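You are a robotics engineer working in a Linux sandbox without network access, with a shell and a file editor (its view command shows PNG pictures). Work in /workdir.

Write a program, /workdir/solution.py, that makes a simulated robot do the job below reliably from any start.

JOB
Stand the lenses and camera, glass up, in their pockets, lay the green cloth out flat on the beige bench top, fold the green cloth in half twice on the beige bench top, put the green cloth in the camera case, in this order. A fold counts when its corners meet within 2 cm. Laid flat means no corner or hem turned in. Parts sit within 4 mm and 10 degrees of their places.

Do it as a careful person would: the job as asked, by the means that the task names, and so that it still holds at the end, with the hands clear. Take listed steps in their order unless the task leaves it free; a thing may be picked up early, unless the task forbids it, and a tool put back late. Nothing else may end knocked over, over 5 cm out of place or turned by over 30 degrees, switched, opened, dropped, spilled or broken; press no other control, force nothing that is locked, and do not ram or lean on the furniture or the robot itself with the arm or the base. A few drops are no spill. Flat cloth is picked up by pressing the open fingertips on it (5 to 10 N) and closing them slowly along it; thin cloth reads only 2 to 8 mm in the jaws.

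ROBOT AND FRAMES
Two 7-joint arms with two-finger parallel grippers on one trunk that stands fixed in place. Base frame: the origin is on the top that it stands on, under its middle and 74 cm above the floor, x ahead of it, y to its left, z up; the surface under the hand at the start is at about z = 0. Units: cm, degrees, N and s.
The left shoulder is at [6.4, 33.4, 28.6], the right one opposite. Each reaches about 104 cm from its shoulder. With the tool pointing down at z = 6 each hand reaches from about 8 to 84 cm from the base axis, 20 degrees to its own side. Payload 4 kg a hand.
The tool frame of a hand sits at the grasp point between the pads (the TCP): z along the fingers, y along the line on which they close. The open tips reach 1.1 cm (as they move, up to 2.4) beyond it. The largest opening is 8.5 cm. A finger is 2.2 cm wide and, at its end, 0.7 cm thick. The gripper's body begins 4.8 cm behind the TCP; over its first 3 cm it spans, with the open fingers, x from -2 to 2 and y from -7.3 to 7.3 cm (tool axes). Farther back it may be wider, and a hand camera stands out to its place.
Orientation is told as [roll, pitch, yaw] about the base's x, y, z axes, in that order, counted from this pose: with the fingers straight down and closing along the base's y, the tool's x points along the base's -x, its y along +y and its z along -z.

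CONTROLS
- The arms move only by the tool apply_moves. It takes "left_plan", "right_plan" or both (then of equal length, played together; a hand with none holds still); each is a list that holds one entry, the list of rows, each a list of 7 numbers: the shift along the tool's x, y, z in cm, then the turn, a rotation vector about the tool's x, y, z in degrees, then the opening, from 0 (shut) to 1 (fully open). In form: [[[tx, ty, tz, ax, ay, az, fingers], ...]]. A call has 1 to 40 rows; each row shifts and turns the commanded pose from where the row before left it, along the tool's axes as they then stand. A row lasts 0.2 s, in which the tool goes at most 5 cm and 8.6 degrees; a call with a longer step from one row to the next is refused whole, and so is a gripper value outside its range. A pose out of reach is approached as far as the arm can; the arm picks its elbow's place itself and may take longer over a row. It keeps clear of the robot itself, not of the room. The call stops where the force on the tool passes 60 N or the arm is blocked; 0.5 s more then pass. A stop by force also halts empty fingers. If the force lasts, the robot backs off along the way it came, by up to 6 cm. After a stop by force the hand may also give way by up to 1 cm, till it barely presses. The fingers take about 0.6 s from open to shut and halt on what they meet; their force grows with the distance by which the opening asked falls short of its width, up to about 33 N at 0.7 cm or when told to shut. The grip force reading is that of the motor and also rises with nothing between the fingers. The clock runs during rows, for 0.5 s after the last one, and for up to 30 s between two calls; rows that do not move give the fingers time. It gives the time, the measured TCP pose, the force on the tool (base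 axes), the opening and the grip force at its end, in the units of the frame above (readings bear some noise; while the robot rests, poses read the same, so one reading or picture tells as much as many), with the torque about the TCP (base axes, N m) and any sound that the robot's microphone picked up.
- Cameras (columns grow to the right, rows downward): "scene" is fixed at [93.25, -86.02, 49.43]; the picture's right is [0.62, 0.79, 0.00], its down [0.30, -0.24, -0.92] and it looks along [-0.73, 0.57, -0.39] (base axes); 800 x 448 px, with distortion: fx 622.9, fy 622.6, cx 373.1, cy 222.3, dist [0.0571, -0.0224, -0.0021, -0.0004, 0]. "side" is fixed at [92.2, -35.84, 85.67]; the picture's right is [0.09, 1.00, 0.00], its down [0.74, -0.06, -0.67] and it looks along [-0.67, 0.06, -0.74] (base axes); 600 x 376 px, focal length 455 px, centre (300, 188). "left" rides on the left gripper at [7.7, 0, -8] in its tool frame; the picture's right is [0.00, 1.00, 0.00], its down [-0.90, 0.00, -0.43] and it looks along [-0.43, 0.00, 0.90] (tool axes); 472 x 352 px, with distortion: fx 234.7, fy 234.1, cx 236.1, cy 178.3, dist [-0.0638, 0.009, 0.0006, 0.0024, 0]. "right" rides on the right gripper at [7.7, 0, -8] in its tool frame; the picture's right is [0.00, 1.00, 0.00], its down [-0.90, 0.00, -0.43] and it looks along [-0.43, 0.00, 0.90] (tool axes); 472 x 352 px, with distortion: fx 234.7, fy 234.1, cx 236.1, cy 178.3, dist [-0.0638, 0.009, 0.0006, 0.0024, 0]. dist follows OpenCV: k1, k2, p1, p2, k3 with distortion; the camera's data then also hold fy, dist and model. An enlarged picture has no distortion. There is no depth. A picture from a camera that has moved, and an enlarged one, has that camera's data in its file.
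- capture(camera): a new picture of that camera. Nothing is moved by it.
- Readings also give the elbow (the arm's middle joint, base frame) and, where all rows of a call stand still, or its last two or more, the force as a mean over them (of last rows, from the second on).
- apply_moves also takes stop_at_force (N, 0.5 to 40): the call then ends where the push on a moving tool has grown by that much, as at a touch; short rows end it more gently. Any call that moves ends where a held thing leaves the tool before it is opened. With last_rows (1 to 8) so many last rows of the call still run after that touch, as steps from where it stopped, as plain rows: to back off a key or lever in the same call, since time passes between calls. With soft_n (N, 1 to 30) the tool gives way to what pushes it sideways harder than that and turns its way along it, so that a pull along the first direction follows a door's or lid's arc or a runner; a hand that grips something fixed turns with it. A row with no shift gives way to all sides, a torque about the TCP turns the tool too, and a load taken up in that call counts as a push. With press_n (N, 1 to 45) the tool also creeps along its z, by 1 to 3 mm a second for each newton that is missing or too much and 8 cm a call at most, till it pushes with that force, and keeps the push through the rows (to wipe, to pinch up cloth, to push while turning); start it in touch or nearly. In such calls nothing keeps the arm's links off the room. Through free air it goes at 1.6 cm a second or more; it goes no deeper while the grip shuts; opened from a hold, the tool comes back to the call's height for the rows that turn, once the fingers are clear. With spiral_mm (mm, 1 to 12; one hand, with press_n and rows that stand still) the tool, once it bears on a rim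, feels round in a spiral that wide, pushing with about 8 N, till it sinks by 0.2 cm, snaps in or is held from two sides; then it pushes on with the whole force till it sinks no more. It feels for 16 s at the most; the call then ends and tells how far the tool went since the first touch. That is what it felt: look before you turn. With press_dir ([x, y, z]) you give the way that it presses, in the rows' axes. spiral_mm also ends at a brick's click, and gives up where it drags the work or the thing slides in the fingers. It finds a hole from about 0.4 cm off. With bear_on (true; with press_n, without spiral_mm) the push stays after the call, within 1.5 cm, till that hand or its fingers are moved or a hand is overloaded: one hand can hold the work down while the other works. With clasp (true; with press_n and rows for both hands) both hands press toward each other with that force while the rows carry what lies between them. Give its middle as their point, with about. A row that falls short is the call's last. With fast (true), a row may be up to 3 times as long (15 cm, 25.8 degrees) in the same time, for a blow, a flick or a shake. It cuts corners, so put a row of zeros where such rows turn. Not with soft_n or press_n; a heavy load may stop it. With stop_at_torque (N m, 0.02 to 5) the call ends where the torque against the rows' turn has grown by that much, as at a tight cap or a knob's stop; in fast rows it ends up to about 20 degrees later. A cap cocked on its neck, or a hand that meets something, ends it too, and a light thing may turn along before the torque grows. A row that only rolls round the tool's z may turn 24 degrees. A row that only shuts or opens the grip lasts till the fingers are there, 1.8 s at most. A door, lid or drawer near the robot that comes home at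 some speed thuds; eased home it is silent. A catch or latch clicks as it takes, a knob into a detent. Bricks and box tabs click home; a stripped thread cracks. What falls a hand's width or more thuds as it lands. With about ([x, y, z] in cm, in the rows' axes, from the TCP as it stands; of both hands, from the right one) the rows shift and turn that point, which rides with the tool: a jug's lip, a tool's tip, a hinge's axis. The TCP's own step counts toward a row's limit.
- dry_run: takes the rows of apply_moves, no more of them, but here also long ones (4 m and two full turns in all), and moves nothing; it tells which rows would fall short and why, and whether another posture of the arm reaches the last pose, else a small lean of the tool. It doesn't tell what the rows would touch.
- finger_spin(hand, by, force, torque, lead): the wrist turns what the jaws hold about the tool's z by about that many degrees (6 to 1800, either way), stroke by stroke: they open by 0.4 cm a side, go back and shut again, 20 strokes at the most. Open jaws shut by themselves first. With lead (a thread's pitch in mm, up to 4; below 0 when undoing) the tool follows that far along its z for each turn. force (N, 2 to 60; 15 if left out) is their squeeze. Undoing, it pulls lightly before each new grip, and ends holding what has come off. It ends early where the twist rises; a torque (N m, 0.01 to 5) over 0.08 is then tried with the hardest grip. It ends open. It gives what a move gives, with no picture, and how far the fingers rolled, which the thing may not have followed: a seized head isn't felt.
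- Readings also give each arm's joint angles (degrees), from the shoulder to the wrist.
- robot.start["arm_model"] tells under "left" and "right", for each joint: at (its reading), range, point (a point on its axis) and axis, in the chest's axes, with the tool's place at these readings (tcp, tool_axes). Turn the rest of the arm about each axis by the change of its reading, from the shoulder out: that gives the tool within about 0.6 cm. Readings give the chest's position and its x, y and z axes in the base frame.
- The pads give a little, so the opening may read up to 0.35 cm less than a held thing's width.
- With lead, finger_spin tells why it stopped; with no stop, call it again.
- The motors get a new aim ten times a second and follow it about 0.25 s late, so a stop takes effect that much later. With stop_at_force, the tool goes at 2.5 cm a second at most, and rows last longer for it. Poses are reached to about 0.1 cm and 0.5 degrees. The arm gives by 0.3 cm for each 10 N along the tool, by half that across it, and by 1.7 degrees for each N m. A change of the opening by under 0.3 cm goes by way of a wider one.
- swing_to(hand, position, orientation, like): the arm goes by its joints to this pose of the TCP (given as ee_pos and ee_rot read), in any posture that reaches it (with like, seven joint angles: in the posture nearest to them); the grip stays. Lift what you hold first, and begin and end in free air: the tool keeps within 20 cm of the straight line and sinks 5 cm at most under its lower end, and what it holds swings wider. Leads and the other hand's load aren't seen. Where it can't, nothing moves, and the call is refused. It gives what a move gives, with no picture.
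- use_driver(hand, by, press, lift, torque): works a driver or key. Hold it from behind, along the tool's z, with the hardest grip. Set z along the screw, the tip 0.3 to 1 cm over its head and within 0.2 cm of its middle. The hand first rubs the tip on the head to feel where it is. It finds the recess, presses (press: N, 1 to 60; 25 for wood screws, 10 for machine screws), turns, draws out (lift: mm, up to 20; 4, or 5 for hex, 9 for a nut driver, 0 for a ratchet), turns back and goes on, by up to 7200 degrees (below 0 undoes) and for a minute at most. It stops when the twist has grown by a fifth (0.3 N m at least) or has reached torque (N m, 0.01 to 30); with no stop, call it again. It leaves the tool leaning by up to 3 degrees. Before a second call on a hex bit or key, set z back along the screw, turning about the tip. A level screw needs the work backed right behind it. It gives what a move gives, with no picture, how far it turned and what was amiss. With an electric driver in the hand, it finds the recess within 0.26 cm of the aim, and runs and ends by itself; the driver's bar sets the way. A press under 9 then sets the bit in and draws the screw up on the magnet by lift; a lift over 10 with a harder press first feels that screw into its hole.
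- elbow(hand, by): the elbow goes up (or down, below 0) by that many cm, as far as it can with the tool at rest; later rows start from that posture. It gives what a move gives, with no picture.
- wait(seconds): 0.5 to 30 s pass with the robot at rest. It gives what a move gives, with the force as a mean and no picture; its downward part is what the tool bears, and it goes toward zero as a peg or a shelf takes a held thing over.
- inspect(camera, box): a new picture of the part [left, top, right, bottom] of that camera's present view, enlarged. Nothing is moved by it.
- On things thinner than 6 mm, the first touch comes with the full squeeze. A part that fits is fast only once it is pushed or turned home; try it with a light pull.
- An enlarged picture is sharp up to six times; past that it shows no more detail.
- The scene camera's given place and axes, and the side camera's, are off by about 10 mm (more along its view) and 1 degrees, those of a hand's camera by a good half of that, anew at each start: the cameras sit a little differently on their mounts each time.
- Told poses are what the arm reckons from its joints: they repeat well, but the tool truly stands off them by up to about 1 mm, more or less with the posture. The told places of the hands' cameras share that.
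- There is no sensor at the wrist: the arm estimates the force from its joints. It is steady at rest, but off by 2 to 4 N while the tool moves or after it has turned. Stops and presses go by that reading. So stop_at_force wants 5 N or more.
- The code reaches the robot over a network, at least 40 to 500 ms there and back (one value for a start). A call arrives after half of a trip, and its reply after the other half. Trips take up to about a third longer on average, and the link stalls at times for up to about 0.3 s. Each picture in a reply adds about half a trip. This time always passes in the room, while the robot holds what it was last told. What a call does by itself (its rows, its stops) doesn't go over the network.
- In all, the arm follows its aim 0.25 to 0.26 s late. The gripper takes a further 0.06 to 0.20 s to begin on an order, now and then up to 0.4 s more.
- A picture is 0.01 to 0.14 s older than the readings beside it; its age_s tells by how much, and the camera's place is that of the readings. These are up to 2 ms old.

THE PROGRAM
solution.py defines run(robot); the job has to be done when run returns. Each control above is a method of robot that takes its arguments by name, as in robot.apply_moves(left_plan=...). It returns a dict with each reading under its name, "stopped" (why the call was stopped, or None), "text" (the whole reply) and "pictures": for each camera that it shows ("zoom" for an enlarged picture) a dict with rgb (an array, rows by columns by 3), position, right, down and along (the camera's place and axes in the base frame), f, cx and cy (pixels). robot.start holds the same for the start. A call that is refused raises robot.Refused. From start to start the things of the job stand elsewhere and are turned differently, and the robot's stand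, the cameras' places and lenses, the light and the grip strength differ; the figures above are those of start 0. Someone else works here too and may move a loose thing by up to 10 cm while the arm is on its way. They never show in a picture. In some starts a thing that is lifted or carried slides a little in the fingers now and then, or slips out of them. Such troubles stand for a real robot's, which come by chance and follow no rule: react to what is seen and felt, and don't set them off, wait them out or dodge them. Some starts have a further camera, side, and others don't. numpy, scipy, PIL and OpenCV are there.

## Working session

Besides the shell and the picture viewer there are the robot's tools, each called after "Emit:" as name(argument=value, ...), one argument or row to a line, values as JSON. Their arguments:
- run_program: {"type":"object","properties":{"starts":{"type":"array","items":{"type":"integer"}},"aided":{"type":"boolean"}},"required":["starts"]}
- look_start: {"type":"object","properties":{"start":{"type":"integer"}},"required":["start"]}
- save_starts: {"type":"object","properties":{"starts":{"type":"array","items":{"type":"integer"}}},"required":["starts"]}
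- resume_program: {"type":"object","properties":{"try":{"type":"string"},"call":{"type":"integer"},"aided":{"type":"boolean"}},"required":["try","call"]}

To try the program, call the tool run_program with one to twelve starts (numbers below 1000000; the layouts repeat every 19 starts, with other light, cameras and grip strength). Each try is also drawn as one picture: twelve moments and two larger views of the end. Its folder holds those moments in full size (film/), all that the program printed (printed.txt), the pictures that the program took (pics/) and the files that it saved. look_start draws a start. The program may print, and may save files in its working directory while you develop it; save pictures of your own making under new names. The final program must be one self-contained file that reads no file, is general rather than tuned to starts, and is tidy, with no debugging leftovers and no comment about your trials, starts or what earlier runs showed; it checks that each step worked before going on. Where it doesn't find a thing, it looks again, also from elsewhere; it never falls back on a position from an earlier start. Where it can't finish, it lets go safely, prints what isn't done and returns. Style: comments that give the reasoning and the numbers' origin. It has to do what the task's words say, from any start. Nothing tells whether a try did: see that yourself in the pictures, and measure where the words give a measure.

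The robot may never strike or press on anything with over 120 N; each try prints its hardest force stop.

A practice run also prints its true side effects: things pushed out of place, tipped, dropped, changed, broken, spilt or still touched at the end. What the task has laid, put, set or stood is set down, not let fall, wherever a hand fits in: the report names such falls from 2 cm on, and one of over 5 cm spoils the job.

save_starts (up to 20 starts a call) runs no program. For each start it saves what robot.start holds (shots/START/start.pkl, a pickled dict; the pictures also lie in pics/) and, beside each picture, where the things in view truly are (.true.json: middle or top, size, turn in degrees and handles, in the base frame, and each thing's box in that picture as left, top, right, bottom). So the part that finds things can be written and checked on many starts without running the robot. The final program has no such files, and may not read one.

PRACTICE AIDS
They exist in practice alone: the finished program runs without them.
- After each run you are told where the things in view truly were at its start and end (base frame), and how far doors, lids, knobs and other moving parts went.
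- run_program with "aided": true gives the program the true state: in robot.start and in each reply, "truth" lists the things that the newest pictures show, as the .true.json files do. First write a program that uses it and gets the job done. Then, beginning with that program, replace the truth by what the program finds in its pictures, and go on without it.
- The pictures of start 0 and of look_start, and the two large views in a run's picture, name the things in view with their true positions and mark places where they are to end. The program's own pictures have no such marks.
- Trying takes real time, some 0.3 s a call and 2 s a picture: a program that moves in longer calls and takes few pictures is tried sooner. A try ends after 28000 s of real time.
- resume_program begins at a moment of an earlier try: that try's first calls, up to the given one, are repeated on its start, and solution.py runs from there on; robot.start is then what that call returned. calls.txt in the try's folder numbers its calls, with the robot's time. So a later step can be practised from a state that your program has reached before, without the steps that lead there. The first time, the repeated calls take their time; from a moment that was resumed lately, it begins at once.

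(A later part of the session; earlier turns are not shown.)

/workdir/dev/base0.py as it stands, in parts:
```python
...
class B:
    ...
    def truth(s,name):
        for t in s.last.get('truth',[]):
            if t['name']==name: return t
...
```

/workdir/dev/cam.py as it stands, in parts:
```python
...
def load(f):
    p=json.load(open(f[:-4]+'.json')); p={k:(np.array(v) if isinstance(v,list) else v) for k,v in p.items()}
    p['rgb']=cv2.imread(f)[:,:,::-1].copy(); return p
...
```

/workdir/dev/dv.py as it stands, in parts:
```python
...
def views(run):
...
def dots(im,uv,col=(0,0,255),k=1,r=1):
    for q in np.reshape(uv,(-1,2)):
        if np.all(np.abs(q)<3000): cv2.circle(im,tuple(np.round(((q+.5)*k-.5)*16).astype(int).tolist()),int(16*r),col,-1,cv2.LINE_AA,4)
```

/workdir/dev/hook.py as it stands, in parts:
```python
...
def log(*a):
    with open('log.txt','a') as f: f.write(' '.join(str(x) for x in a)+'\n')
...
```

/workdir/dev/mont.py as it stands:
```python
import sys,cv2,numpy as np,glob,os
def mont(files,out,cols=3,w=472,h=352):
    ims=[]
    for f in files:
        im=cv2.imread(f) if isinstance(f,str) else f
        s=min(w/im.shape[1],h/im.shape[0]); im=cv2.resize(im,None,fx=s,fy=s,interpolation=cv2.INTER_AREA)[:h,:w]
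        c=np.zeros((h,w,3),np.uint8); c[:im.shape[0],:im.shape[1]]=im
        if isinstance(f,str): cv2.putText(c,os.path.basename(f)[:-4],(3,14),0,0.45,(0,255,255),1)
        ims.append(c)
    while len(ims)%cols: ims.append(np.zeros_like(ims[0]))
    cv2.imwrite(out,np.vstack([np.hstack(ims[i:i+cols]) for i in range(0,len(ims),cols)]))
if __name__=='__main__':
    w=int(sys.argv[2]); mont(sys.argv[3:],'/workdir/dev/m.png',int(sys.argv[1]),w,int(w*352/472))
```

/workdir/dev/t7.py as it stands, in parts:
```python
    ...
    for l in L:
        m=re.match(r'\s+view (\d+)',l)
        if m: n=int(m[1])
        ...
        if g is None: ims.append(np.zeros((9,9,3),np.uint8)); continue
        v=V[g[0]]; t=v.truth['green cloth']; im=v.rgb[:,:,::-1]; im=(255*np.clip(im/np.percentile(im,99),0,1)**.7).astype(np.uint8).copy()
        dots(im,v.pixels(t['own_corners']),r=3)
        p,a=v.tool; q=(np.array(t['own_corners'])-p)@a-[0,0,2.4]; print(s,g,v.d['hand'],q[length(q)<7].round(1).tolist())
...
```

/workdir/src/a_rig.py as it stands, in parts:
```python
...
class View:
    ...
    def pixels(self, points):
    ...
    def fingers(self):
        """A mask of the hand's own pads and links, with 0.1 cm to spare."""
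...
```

View /workdir/dev/m.png

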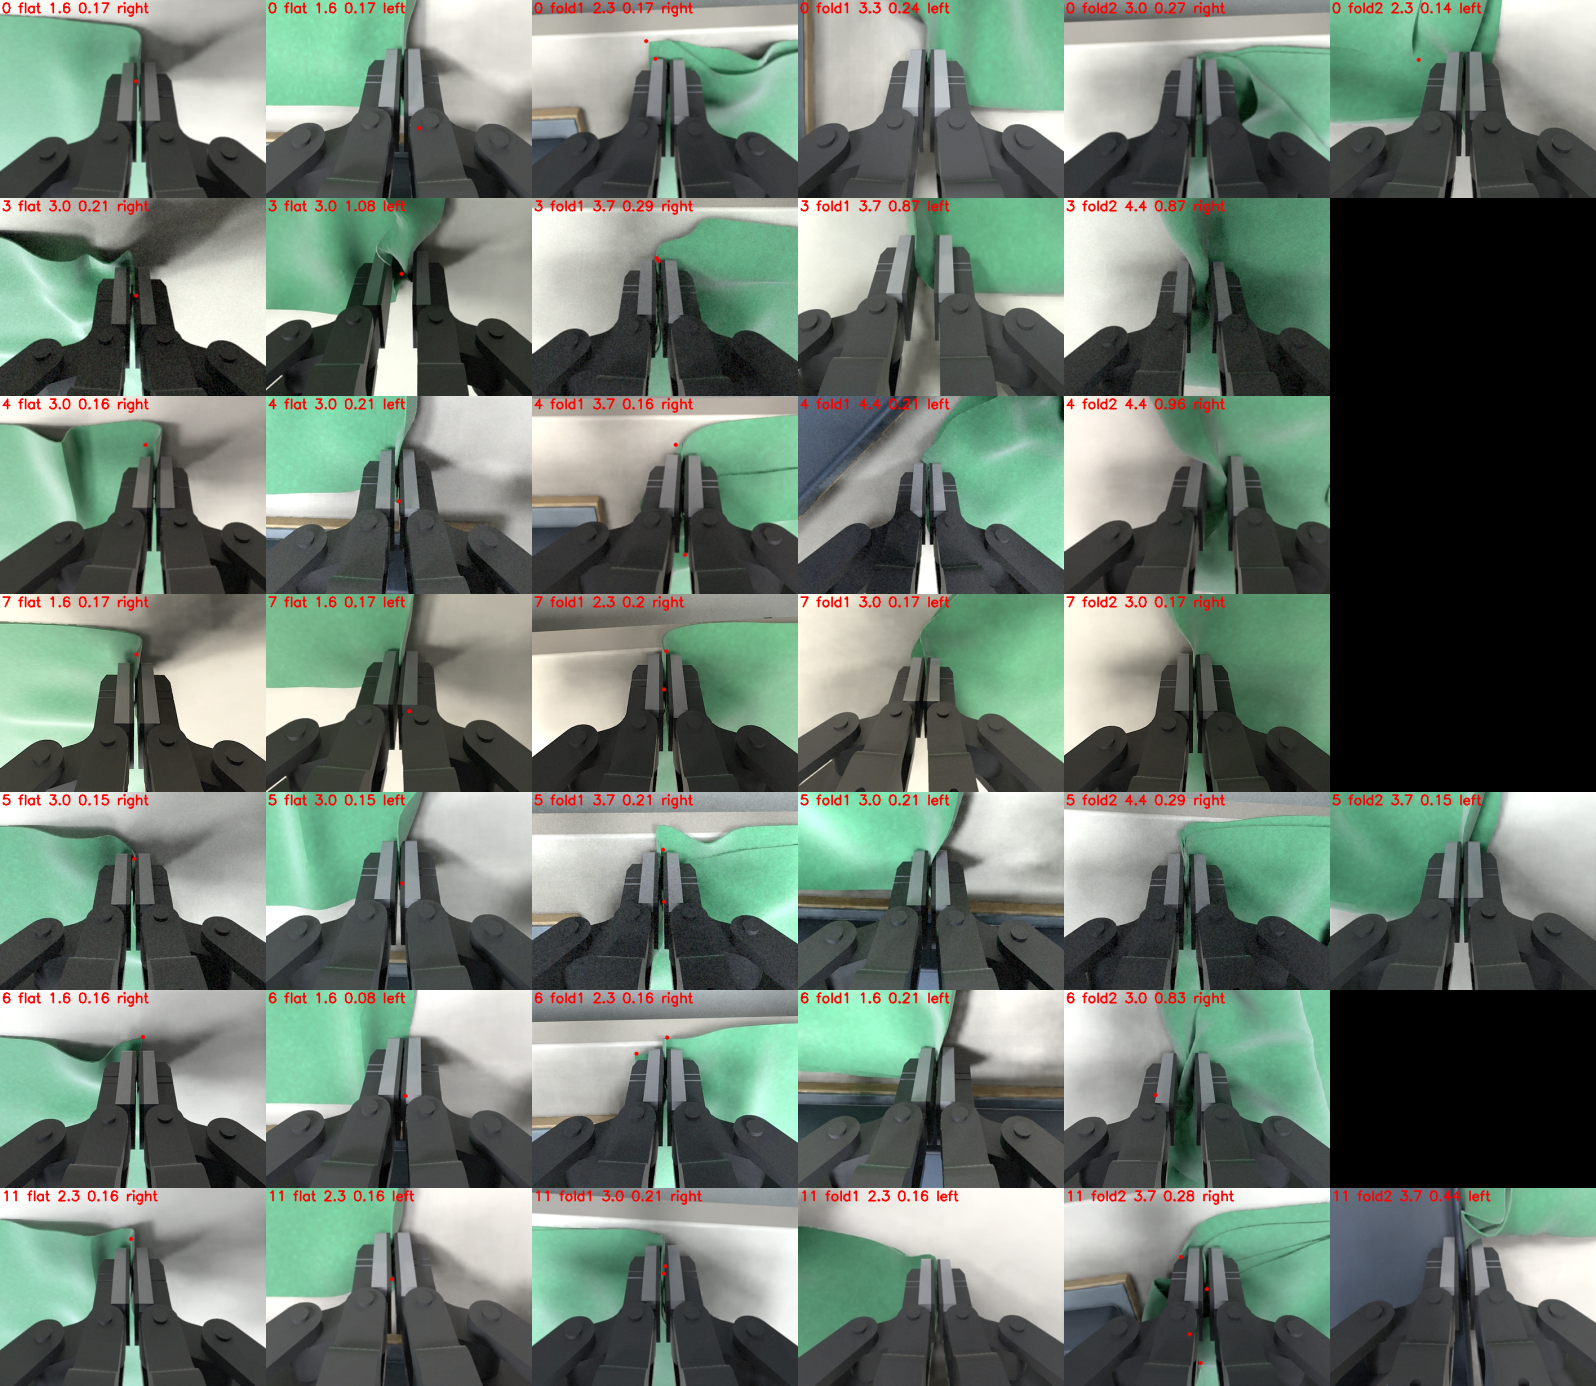

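```bash
cd /workdir/dev && cat > t8.py <<'E'
from dv import *
import re
ims=[]
for s in (0,3,4,7,5,6,11):
    V=views(f'008_start{s}'); L=open(f'/workdir/runs/008_start{s}/log.txt').read().split('\n'); got={}
    for l in L:
        m=re.match(r'\s+view (\d+)',l)
        if m: n=int(m[1])
        if l.startswith('SURVEY'): got[l.split()[1]]=n
    for k in (1,2):
        v=V[got['fold1']+k]; t=V[got['fold1']].truth['green cloth']; im=v.rgb[:,:,::-1]; im=(255*np.clip(im/np.percentile(im,99)*1.2,0,1)).astype(np.uint8).copy()
        dots(im,v.pixels(t['own_corners']),r=2); cv2.putText(im,f'{s}',(3,22),0,0.8,(0,0,255),2); ims.append(im)
mont(ims,'/workdir/dev/m.png',4,380,283)
E
python3 t8.py; cd ..; for s in 0 4 7 6; do echo == $s; awk '/SURVEY rough/{f=1;buf=""} f&&/^CLOTH|^tips|^SURVEY|^PINCH/{buf=buf substr($0,1,105) "\n"} /SURVEY fold1/{f=0} END{printf "%s",buf}' runs/008_start$s/log.txt; done
```

```text
== 0
SURVEY rough area 1070 [[22.6, -25.0], [21.7, -58.4], [54.0, -58.6], [54.4, -25.2]] gaps [0.48 0.09 0.25 
CLOTH [[24.0, -56.9, 2.1], [23.3, -24.8, 1.6], [54.5, -26.6, 0.1], [54.1, -58.1, 0.1]] 2.1 0.86 
PINCH bite 1.6 MISS 0.0 tip [ 52.54 -56.88   0.46]
CLOTH [[24.3, -57.2, 2.1], [23.3, -25.0, 1.5], [54.6, -26.6, 0.1], [51.4, -58.0, 0.3]] 2.1 0.84 
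PINCH bite 2.6 ok 0.2 tip [ 51.46 -56.93   0.36]
CLOTH [[24.4, -57.1, 2.1], [23.5, -24.9, 1.4], [54.0, -25.9, 0.7], [51.4, -58.0, 0.3]] 2.1 0.81 
PINCH bite 1.6 ok 0.17 tip [ 52.75 -27.6    0.49]
CLOTH [[60.5, -57.1, 4.4], [56.3, -25.7, 4.7], [62.9, -22.2, 37.5], [62.1, -57.1, 36.9]] 38.1 0.09 
CLOTH [[55.1, -58.2, 0.7], [56.1, -24.3, 0.1], [23.0, -21.3, 0.8], [23.0, -57.6, 0.7]] 2.0 0.91 
CLOTH [[54.8, -58.2, 0.7], [56.1, -24.3, 0.1], [21.6, -22.0, 0.1], [21.6, -57.1, 1.5]] 1.5 0.95 
SURVEY flat area 1216 [[21.5, -22.6], [20.8, -57.5], [55.0, -59.2], [56.9, -23.9]] gaps [0.25 0.4  0.61 0
CLOTH [[54.4, -58.7, 0.8], [56.0, -24.5, 0.1], [21.4, -22.1, 0.1], [22.4, -56.9, 2.6]] 2.6 0.95 
PINCH bite 1.6 ok 0.17 tip [ 22.46 -55.14   0.79]
CLOTH [[54.4, -58.7, 0.8], [55.9, -24.5, 0.1], [22.5, -22.1, 1.2], [22.4, -56.9, 2.7]] 2.7 0.94 
PINCH bite 1.6 ok 0.17 tip [ 23.06 -24.96   0.69]
CLOTH [[55.2, -58.5, 0.8], [56.6, -24.6, 0.1], [55.4, -22.9, 1.8], [53.6, -58.6, 3.0]] 3.0 0.49 
tips [array([ 55.12, -25.74,   1.02]), array([ 53.64, -57.11,   0.91])]
CLOTH [[55.6, -58.7, 0.2], [56.8, -24.8, 0.1], [56.8, -23.5, 0.9], [56.2, -58.8, 0.2]] 1.0 0.5 
SURVEY fold1 area 625 [[39.6, -23.4], [38.4, -59.1], [55.8, -59.4], [57.2, -23.8]] gaps [0.07 0.18 0.21 0
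== 4
SURVEY rough area 1138 [[20.8, -22.6], [20.1, -58.2], [52.3, -59.5], [53.8, -24.4]] gaps [0.04 0.4  0.2  
CLOTH [[23.0, -24.3, 2.1], [21.6, -57.2, 1.7], [49.3, -59.8, 0.5], [54.0, -25.0, 0.1]] 2.9 0.88 
PINCH bite 3.0 ok 0.21 tip [ 49.29 -57.81   0.51]
CLOTH [[23.4, -24.2, 2.3], [21.6, -57.1, 1.7], [49.3, -59.8, 0.5], [50.8, -25.1, 0.1]] 3.1 0.86 
PINCH bite 3.0 ok 0.21 tip [ 50.74 -26.59   0.33]
CLOTH [[60.6, -24.4, 4.9], [62.0, -57.7, 5.0], [62.1, -58.3, 37.1], [62.1, -23.3, 36.6]] 38.6 0.1 
CLOTH [[56.8, -23.3, 0.1], [56.4, -57.5, 1.2], [24.7, -58.4, 0.9], [24.5, -23.4, 1.2]] 2.4 0.94 
CLOTH [[56.8, -23.3, 0.1], [56.4, -57.5, 1.2], [22.8, -58.4, 1.7], [23.0, -23.1, 1.5]] 1.7 0.97 
SURVEY flat area 1251 [[22.2, -22.3], [22.3, -57.9], [56.8, -57.8], [57.0, -22.2]] gaps [0.25 0.08 0.87 0
CLOTH [[56.8, -23.3, 0.1], [56.3, -57.5, 1.3], [25.3, -58.4, 1.9], [22.9, -23.3, 1.5]] 2.0 0.95 
PINCH bite 3.0 ok 0.16 tip [ 25.31 -55.98   0.73]
CLOTH [[56.0, -22.7, 0.1], [56.3, -56.9, 1.2], [25.3, -58.4, 1.9], [25.1, -23.1, 1.3]] 2.3 0.92 
PINCH bite 3.0 ok 0.21 tip [ 25.13 -24.62   0.45]
CLOTH [[56.4, -22.6, 0.1], [56.2, -56.6, 1.2], [53.8, -58.4, 2.3], [54.0, -22.6, 2.0]] 2.7 0.5 
tips [array([ 54.03, -24.08,   1.06]), array([ 53.78, -56.08,   1.01])]
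CLOTH [[56.5, -22.8, 0.1], [56.4, -56.7, 1.3], [52.0, -58.0, 1.4], [52.5, -22.9, 1.4]] 1.6 0.5 
SURVEY fold1 area 621 [[40.1, -22.0], [39.8, -57.4], [56.7, -58.3], [56.7, -21.8]] gaps [0.06 0.09 1.6  0
== 7
SURVEY rough area 1138 [[20.2, -17.9], [20.1, -52.1], [52.9, -53.4], [53.1, -18.0]] gaps [0.59 0.17 0.08 
CLOTH [[22.6, -17.5, 1.3], [22.9, -50.7, 1.0], [52.9, -53.2, 0.1], [53.2, -18.1, 0.1]] 1.5 0.9 
PINCH bite 1.6 MISS 0.0 tip [ 51.29 -51.85   0.47]
CLOTH [[22.6, -17.6, 1.4], [23.1, -50.8, 1.0], [50.2, -53.2, 0.4], [53.3, -18.5, 0.1]] 1.7 0.87 
PINCH bite 2.6 ok 0.17 tip [ 50.36 -51.85   0.47]
CLOTH [[23.0, -17.5, 1.4], [23.1, -50.8, 1.0], [50.2, -53.2, 0.5], [52.8, -18.7, 0.1]] 1.8 0.87 
PINCH bite 1.6 MISS 0.0 tip [ 51.56 -19.9    0.39]
CLOTH [[23.0, -17.5, 1.4], [23.1, -50.8, 1.0], [50.2, -53.2, 0.5], [52.1, -18.7, 0.1]] 2.4 0.84 
PINCH bite 2.6 ok 0.07 tip [ 50.48 -19.63   0.44]
CLOTH [[62.1, -16.6, 4.2], [59.2, -49.3, 5.3], [61.9, -51.7, 36.9], [63.7, -17.3, 37.0]] 38.2 0.12 
CLOTH [[56.7, -17.1, 0.7], [54.8, -51.1, 0.8], [23.1, -51.4, 2.2], [24.8, -17.3, 2.3]] 3.7 0.91 
CLOTH [[56.7, -17.1, 0.7], [54.8, -51.1, 0.8], [20.4, -51.1, 0.7], [22.2, -16.9, 1.2]] 1.4 0.96 
SURVEY flat area 1235 [[21.5, -16.6], [20.3, -50.8], [55.3, -52.7], [57.3, -17.1]] gaps [0.17 0.13 1.29 0
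CLOTH [[56.7, -17.1, 0.7], [54.8, -51.1, 0.8], [21.8, -51.3, 1.7], [22.2, -16.9, 1.2]] 2.0 0.96 
PINCH bite 1.6 ok 0.17 tip [ 21.95 -48.53   1.01]
CLOTH [[56.5, -17.0, 0.7], [54.8, -51.0, 0.8], [21.8, -51.3, 1.7], [23.1, -16.8, 1.7]] 2.0 0.95 
PINCH bite 1.6 ok 0.17 tip [ 23.13 -18.19   0.53]
CLOTH [[56.5, -17.0, 0.7], [54.8, -51.0, 0.8], [53.8, -53.4, 3.8], [55.6, -17.5, 3.8]] 4.0 0.46 
tips [array([ 55.55, -18.9 ,   2.59]), array([ 53.87, -50.78,   2.43])]
CLOTH [[56.5, -17.0, 0.6], [54.9, -51.0, 0.8], [57.0, -53.0, 0.5], [58.5, -17.7, -0.2]] 1.6 0.51 
SURVEY fold1 area 653 [[40.8, -16.5], [39.1, -52.0], [56.5, -53.6], [58.6, -16.9]] gaps [0.13 0.09 0.12 0
== 6
SURVEY rough area 1079 [[20.9, -26.1], [21.4, -57.2], [54.3, -58.4], [52.7, -22.3]] gaps [0.66 0.14 0.54 
CLOTH [[22.5, -25.9, 2.1], [52.8, -23.3, 0.8], [52.5, -57.7, 0.2], [23.5, -55.9, 1.4]] 3.1 0.83 
PINCH bite 1.6 ok 0.13 tip [ 52.71 -56.86   0.47]
CLOTH [[22.4, -25.9, 2.4], [51.4, -24.1, 0.8], [52.5, -57.7, 0.2], [23.5, -55.9, 1.4]] 3.1 0.82 
PINCH bite 1.6 ok 0.13 tip [ 51.37 -24.79   0.4 ]
CLOTH [[62.8, -24.1, 3.0], [61.9, -24.1, 37.3], [62.3, -57.0, 37.0], [62.9, -56.2, 3.4]] 37.6 0.12 
CLOTH [[57.2, -22.3, 0.1], [23.1, -24.2, 2.9], [23.7, -57.1, 2.1], [56.8, -56.9, 0.1]] 3.1 0.96 
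CLOTH [[57.2, -22.3, 0.1], [21.7, -23.2, 0.3], [22.5, -57.5, 0.1], [56.8, -56.9, 0.1]] 0.8 0.97 
SURVEY flat area 1240 [[21.4, -22.8], [21.4, -57.7], [56.9, -57.7], [57.4, -21.8]] gaps [0.51 1.13 0.78 0
CLOTH [[57.2, -22.3, 0.1], [21.7, -23.2, 0.2], [22.8, -57.1, 0.1], [56.8, -56.9, 0.1]] 1.6 0.97 
PINCH bite 1.6 ok 0.16 tip [ 23.04 -55.79   0.67]
CLOTH [[56.8, -22.1, 0.1], [22.9, -23.5, 1.3], [22.8, -57.1, 0.1], [56.5, -56.6, 0.1]] 1.5 0.96 
PINCH bite 1.6 ok 0.08 tip [ 22.87 -25.1    0.62]
CLOTH [[57.4, -22.1, 0.1], [55.8, -22.2, 3.6], [55.9, -57.4, 2.1], [56.3, -56.8, 0.1]] 3.6 0.47 
tips [array([ 55.83, -23.51,   2.63]), array([ 55.46, -55.87,   2.47])]
CLOTH [[57.7, -22.2, 0.1], [58.7, -22.3, 0.0], [58.6, -56.5, 1.2], [56.2, -56.8, 0.1]] 1.5 0.5 
SURVEY fold1 area 640 [[40.9, -21.1], [39.8, -56.8], [59.2, -57.0], [58.4, -21.5]] gaps [0.1  0.33 0.23 0
```

View /workdir/dev/m.png

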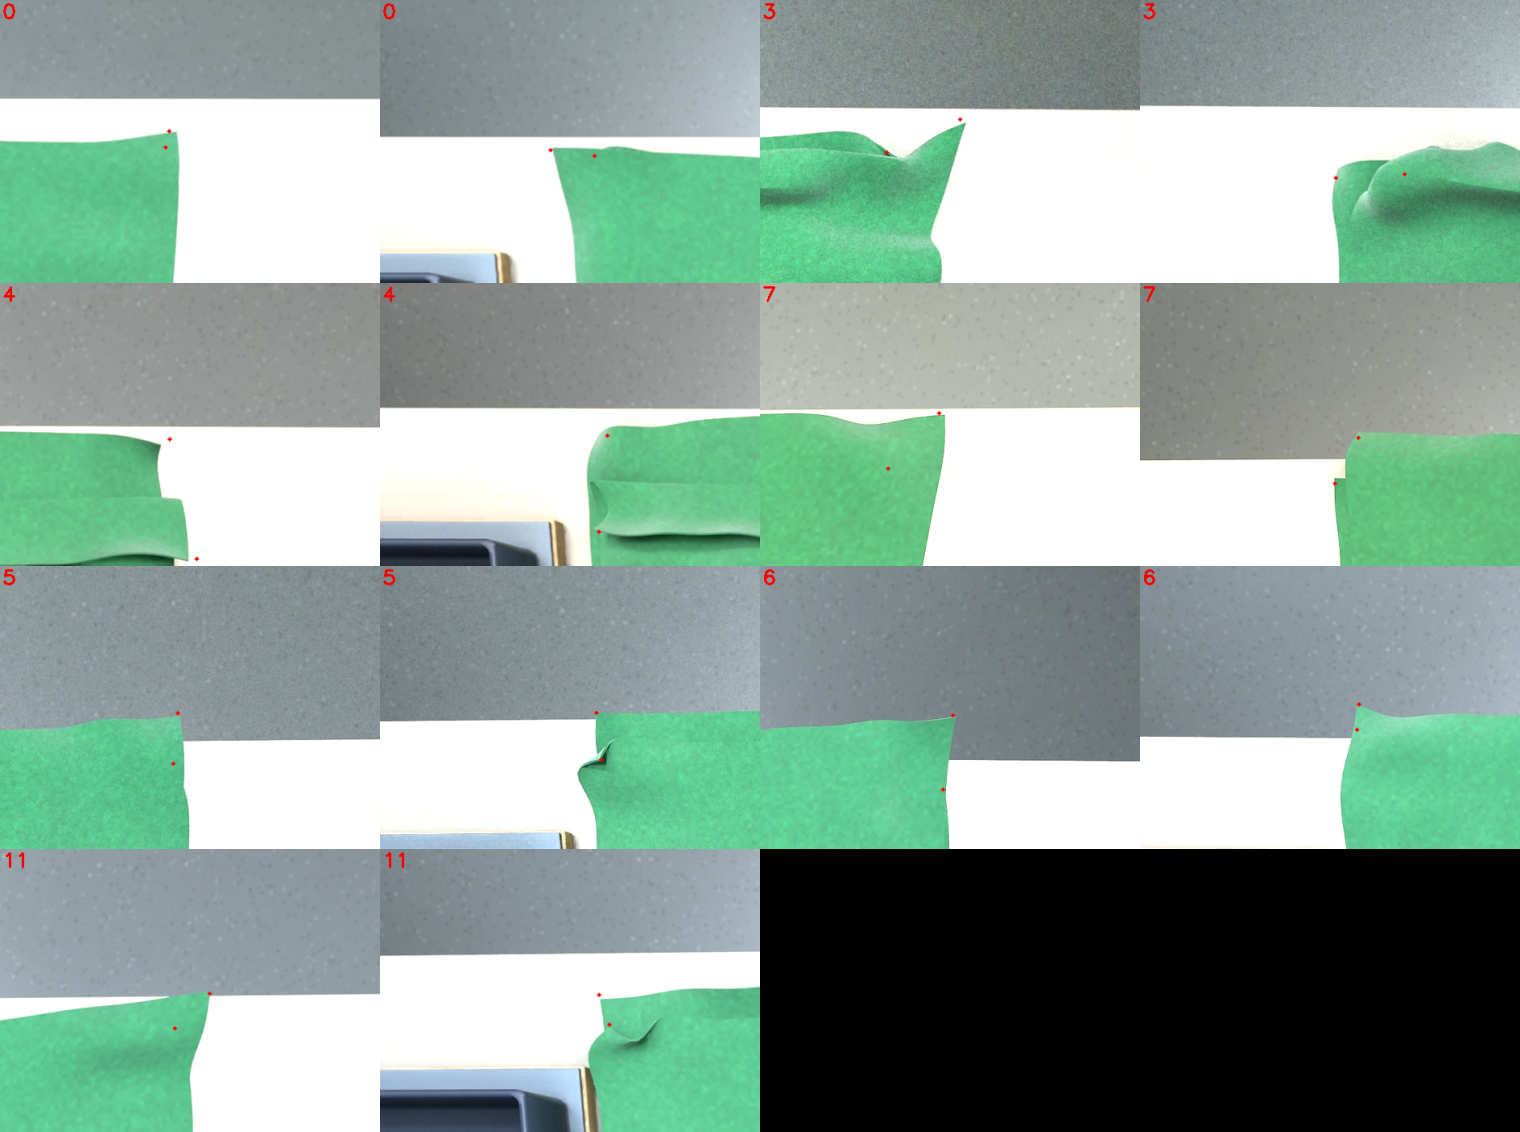

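```bash
cd /workdir; for s in 7 3 4; do echo == $s; awk '/SURVEY fold1/{f=1} f' runs/008_start$s/log.txt | grep -v view | sed 's/el\[[^]]*\]//g; s/  */ /g' | cut -c1-170 | tail -n $([ $s = 7 ] && echo 44 || echo 11); done; python3 - <<'E'
import cv2,glob,sys,json,numpy as np
sys.path.insert(0,'dev'); from mont import mont
ims=[]
for s in (7,3,4,0):
    fs=sorted(glob.glob(f'runs/008_start{s}/pics/*scene.png'))[-4:]
    for f,c in zip(fs,([48,-38,0],[48,-48,0],[42,-20+(30 if s in(3,7) else 0),3],[42,-12+(30 if s in(3,7) else 0),3])):
        j=json.load(open(f[:-4]+'.json')); im=cv2.imread(f); d=np.array(c)-j['position']; z=d@j['along']
        u=j['cx']+j['f']*(d@j['right'])/z; v=j['cy']+j['f']*(d@j['down'])/z; r=int(24*j['f']/z)
        ims.append(cv2.resize(cv2.getRectSubPix(im,(2*r,int(1.3*r)),(u,v)),(400,260),interpolation=cv2.INTER_CUBIC))
mont(ims,'dev/m.png',4,400,260)
E
```

```text
== 7
SURVEY fold1 area 653 [[40.8, -16.5], [39.1, -52.0], [56.5, -53.6], [58.6, -16.9]] gaps [0.13 0.09 0.12 0.7 ] sides [35.61 17.48 36.77 17.88] wav 0.66 edge 57.40000000000
pinch right [ 56.83 -16.82 0. ] inward -93 off 0 tilt 0 strain 0.34
 #122 247s/1398 apply r [ 56.84 -16.98 9.23] F[ 0. -0. 0.] w4.11 g0 
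 #123 248s/1403 apply r [ 56.78 -16.92 2.97] F[-1. -0. 0.] w4.11 g0 
 #124 250s/1412 apply r [ 56.79 -17.02 2.34] F[-2. 0. 3.] w4.11 g0 
 #125 252s/1430 apply r [ 56.76 -18.95 2.57] F[-1. 2. 6.] w0.20 g25 
 #126 253s/1439 apply r [ 56.68 -19.02 3.01] F[-2. -2. -0.] w0.20 g26 
CLOTH [[56.2, -19.0, 1.6], [55.1, -50.7, 0.8], [57.2, -52.7, 0.5], [58.5, -19.2, 1.8]] 2.0 0.5 
PINCH bite 2.3 ok 0.2 tip [ 56.68 -19.1 0.61]
pinch left [ 40.76 -16.46 0. ] inward -48 off 0 tilt 4 strain 0.84
 #128 257s/1469 apply l [ 41.37 -16.8 9.35] F[1. 1. 2.] w4.35 g0 
 #129 259s/1480 apply l [ 41.36 -16.93 2.89] F[1. 1. 0.] w4.35 g0 
 #130 260s/1490 apply l [ 41.43 -16.97 2.37] F[ 2. -1. 6.] w4.35 g0 
 #131 263s/1511 apply l [ 42.91 -18.58 2.61] F[0. 3. 8.] w0.17 g22 
 #132 265s/1526 apply l [ 42.84 -18.52 2.95] F[1. 0. 1.] w0.17 g21 
CLOTH [[56.2, -19.0, 1.6], [54.8, -50.4, 0.8], [56.9, -52.5, 0.6], [58.5, -19.2, 1.8]] 2.0 0.49 
PINCH bite 3.0 ok 0.17 tip [ 43.02 -18.47 0.55]
 #134 271s/1588 apply l [ 40.73 -48.73 4.74] F[-0. -1. 2.] w0.17 g22 r [ 54.82 -51.26 5.24] F[-1. -1. 0.] w0.20 g25 
CLOTH [[54.3, -51.2, 3.9], [54.8, -50.5, 0.7], [56.9, -52.6, 0.6], [56.6, -51.3, 4.0]] 4.3 0.24 
tips [array([ 41.26, -49.99, 2.77]), array([ 54.82, -51.26, 2.84])]
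 #136 273s/1612 apply l [ 40.78 -48.73 4.7 ] F[-0. -0. 2.] w3.47 g0 r [ 54.84 -51.23 5.23] F[-0. -1. -0.] w3.47 g0 
 #137 275s/1622 apply l [ 40.78 -48.64 13.65] F[-0. -0. 1.] w3.47 g0 r [ 54.89 -51.19 14.27] F[-3. -0. -0.] w3.47 g0 
 #138 279s/1629 apply l [39.95 13.09 29.89] F[ 1. -0. 2.] w8.53 g0 
 #139 281s/1632 apply r [ 43.39 -44.1 16.03] F[-1. -1. -1.] w8.53 g0 
CLOTH [[54.7, -54.3, 0.4], [54.9, -50.6, 0.6], [57.0, -52.6, 0.2], [57.1, -55.0, 0.2]] 2.6 0.28 
SURVEY fold2 area 360 [[39.6, -35.1], [39.1, -54.5], [57.6, -55.4], [58.2, -35.6]] gaps [0.23 0.48 0.66 0.93] sides [19.4 18.54 19.79 18.59] wav 0.78 edge 57.200000000000
pinch right [ 48.87 -35.37 0. ] inward -91 off 0 tilt 0 strain 0.64
 #141 284s/1638 apply r [ 48.81 -36.18 9.27] F[-1. -1. 0.] w4.32 g0 
 #142 286s/1645 apply r [ 48.9 -36.09 2.89] F[-0. -2. 0.] w4.32 g0 
 #143 287s/1654 apply r [ 48.91 -36.13 2.3 ] F[-3. -0. 7.] w4.35 g1 
 #144 290s/1674 apply r [ 48.97 -38.16 2.61] F[-1. 0. 6.] w0.17 g28 
 #145 292s/1687 apply r [ 48.77 -38.24 3.04] F[-1. -1. 0.] w0.17 g28 
CLOTH [[55.4, -54.5, 0.3], [55.3, -52.1, 0.3], [57.1, -53.9, 0.1], [57.1, -56.2, 0.2]] 2.7 0.26 
PINCH bite 3.0 ok 0.17 tip [ 48.77 -38.32 0.64]
 #147 298s/1738 apply r [41.67 1.39 11.15] F[-1. -1. -1.] w0.17 g28 
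CLOTH [[49.2, -9.9, 0.3], [48.4, -8.7, 0.1], [50.3, -10.3, 0.1], [50.4, -12.6, 0.2]] 10.0 0.23 
 #149 299s/1754 apply r [41.65 1.39 11.16] F[-1. -2. -2.] w0.17 g27 
CLOTH [[49.2, -9.9, 0.3], [48.4, -8.7, 0.1], [50.3, -10.3, 0.1], [50.4, -12.6, 0.2]] 10.0 0.23 
 #151 302s/1772 apply r [41.65 1.39 11.16] F[-0. -2. -1.] w3.47 g0 
 #152 304s/1776 apply r [41.6 1.37 20.25] F[-2. -1. -1.] w3.47 g0 
 #153 307s/1781 apply l [41.99 53.04 30. ] F[ 1. -1. -0.] w8.53 g0 
 #154 309s/1785 apply r [35.09 20.85 21.27] F[-1. -1. 1.] w8.53 g0 
CLOTH [[49.4, -9.9, 0.3], [48.4, -8.8, 0.1], [50.2, -10.3, 0.1], [50.4, -12.7, 0.2]] 2.6 0.28 
END
== 3
PINCH bite 4.4 ok 0.87 tip [ 50.37 -36.95 0.94]
 #143 274s/1847 apply r [41.55 0.71 11.22] F[1. 0. 2.] w0.29 g6 
CLOTH [[47.7, -7.4, 2.3], [47.7, -7.7, 0.2], [48.9, -10.8, 0.1], [47.4, -7.8, 0.9]] 10.7 0.18 
 #145 275s/1860 apply r [41.56 0.67 11.24] F[0. 0. 3.] w0.29 g6 
CLOTH [[47.7, -7.4, 2.3], [47.7, -7.7, 0.2], [48.9, -10.8, 0.1], [47.4, -7.8, 0.9]] 10.7 0.18 
 #147 277s/1880 apply r [41.56 0.67 11.23] F[0. 0. 3.] w3.48 g0 
 #148 279s/1884 apply r [41.53 0.72 20.24] F[ 1. -1. 3.] w3.48 g0 
 #149 282s/1890 apply l [42.18 52.86 29.99] F[ 2. -2. -2.] w8.51 g0 
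 #150 284s/1893 apply r [35.06 20.82 21.26] F[0. 1. 2.] w8.51 g0 
CLOTH [[47.7, -7.1, 2.3], [47.8, -7.8, 0.2], [48.9, -10.8, 0.1], [47.4, -7.8, 1.0]] 2.9 0.26 
END
== 4
PINCH bite 4.4 ok 0.96 tip [ 49.31 -45.48 0.7 ]
 #144 281s/1740 apply r [ 39.94 -25.53 11.42] F[1. 1. 2.] w0.96 g28 
CLOTH [[49.1, -27.9, 2.3], [49.4, -33.0, 1.2], [45.1, -35.2, 0.3], [46.9, -36.1, 0.2]] 10.9 0.17 
 #146 285s/1782 apply r [39.84 -4.71 4.97] F[1. 1. 1.] w0.96 g28 
CLOTH [[48.5, -12.1, 1.5], [47.3, -19.0, 4.1], [42.6, -20.3, 4.2], [44.4, -21.2, 4.6]] 5.8 0.23 
 #148 287s/1802 apply r [39.79 -4.75 4.97] F[0. 1. 1.] w3.56 g0 
 #149 288s/1807 apply r [39.79 -4.67 14.03] F[0. 1. 2.] w3.56 g0 
 #150 290s/1810 apply l [41.87 23.05 29.96] F[-1. -1. 0.] w8.48 g0 
 #151 292s/1813 apply r [35.01 -9.18 21.36] F[1. 1. 3.] w8.53 g0 
CLOTH [[48.5, -12.0, 1.6], [47.3, -18.9, 4.1], [42.6, -20.3, 4.2], [44.5, -21.2, 4.7]] 5.8 0.24 
END
```

View /workdir/dev/m.png

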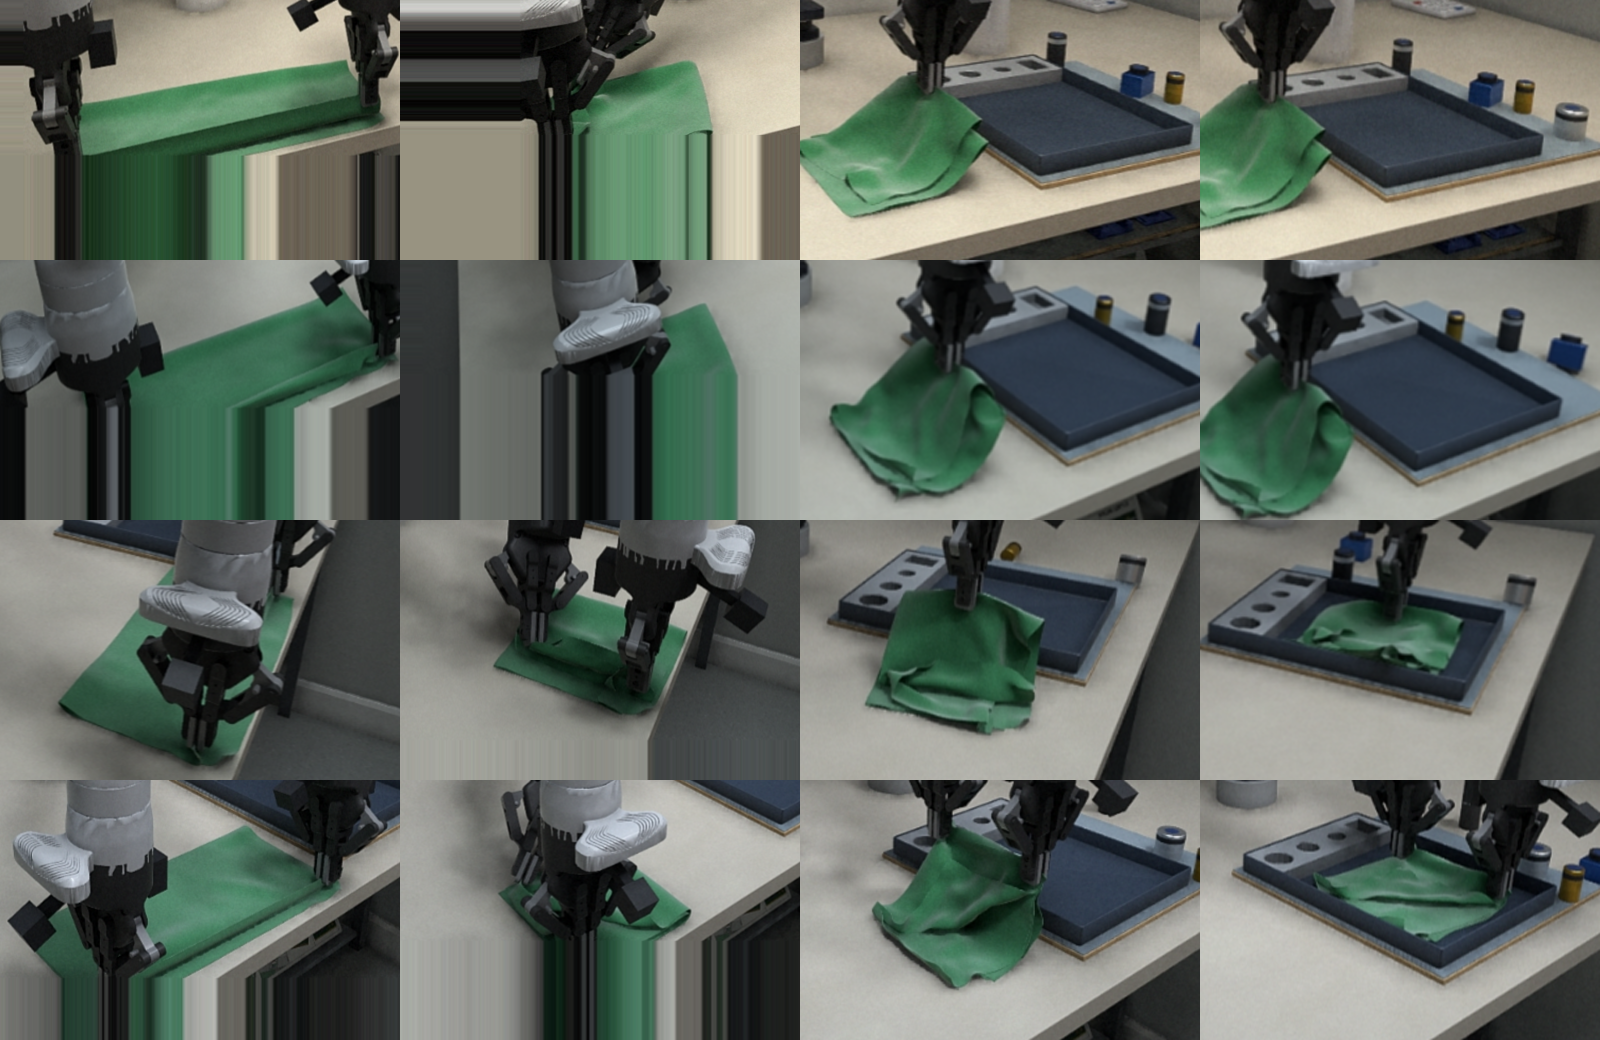

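```bash
cd /workdir
grep -h CASE runs/008_start{0,1,2,3,4,5,6,7,8,9,10,11}/log.txt | sed 's/array//g; s/  */ /g' | cut -c1-200; python3 dev/mont.py 4 400 runs/008_start{0,4}/v00{3,4,5,7}.png runs/008_start5/v0{01,02,09,12}.png
```

```text
CASE [36.6 -9.1 -0.19] 0.018886540192690177 {'left': ([ 0.08, 0.03, 0.79, -0.34, -0.16, -0.03]), 'right': ([ 0.16, -0.39, -0.11, -0.06, -0.25, 0.14])}
CASE [36.51 -8.89 0.21] 0.03351064587397114 {'left': ([-0.12, -0.49, -0.85, -0.05, -0.44, -0.03]), 'right': ([ 0.36, -0.85, -0.86, 0.25, -0.62, -0.1 ])}
CASE [36.44 -9.01 -0.3 ] 0.031550264519701623 {'left': ([-0.62, 0.33, 0.63, -0.4 , -0.58, 0.92]), 'right': ([-0.05, 0.2 , 0.35, -0.89, -1.46, 0.02])}
CASE [36.55 20.81 -0.9 ] 0.034145329019300036 {'left': ([ 0.38, -0.76, -0.95, -1.42, 0.48, 1.55]), 'right': ([-0.3 , -0.05, -0.63, 0.11, -0.32, 0.25])}
CASE [36.48 -8.99 -0.36] 0.021657831045760755 {'left': ([-0.29, -0.57, -0.34, 0.13, 0.59, 0.07]), 'right': ([ 0.88, 0.25, -0.06, -0.41, -1.5 , -0.39])}
CASE [36.53 -9.09 -0.13] 0.016275634222527424 {'left': ([ 0.15, -0.1 , 0.01, -0.28, 0.52, 0.33]), 'right': ([-0.09, 0.44, -1.8 , 0.3 , 0.39, 0.72])}
CASE [36.47 -9.04 -0.08] 0.014665757800941173 {'left': ([ 0.49, 0.01, 0.15, -0.62, 0.08, -0.01]), 'right': ([ 0.04, 0.24, -0.5 , 0.28, 0.87, 0.24])}
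CASE [36.48 20.88 -0.48] 0.02287655575653543 {'left': ([ 0.41, 0. , 0.25, -0.84, 0.32, -0. ]), 'right': ([-0.19, -0.31, -0.26, -0.11, -0.28, 0.28])}
CASE [36.47 21.01 -0.24] 0.019369874262451 {'left': ([-0.53, 0.22, -0.3 , -0.75, 0.02, 0.27]), 'right': ([-0.12, 0.03, 0.7 , -0.1 , -0.18, 0.39])}
CASE [36.5 21.01 0.01] 0.02942478749486481 {'left': ([-0.04, -0.06, 0.28, -0.39, 0.67, -0.66]), 'right': ([-0.02, 0.5 , 1.06, 0.88, -0.93, -0.02])}
CASE [36.48 -8.99 -0.14] 0.02408892913766529 {'left': ([-0.22, -0.37, 1.81, -0.03, -0.15, -0.13]), 'right': ([-0.13, -0.34, 0.06, 0.9 , -0.64, -0.45])}
CASE [36.49 -8.95 0.25] 0.019119492883197066 {'left': ([-0.27, 0.12, -0.28, -0.96, 0.24, 0.4 ]), 'right': ([-0.19, -0.28, -0.09, 0.59, -0.2 , 0.23])}
```

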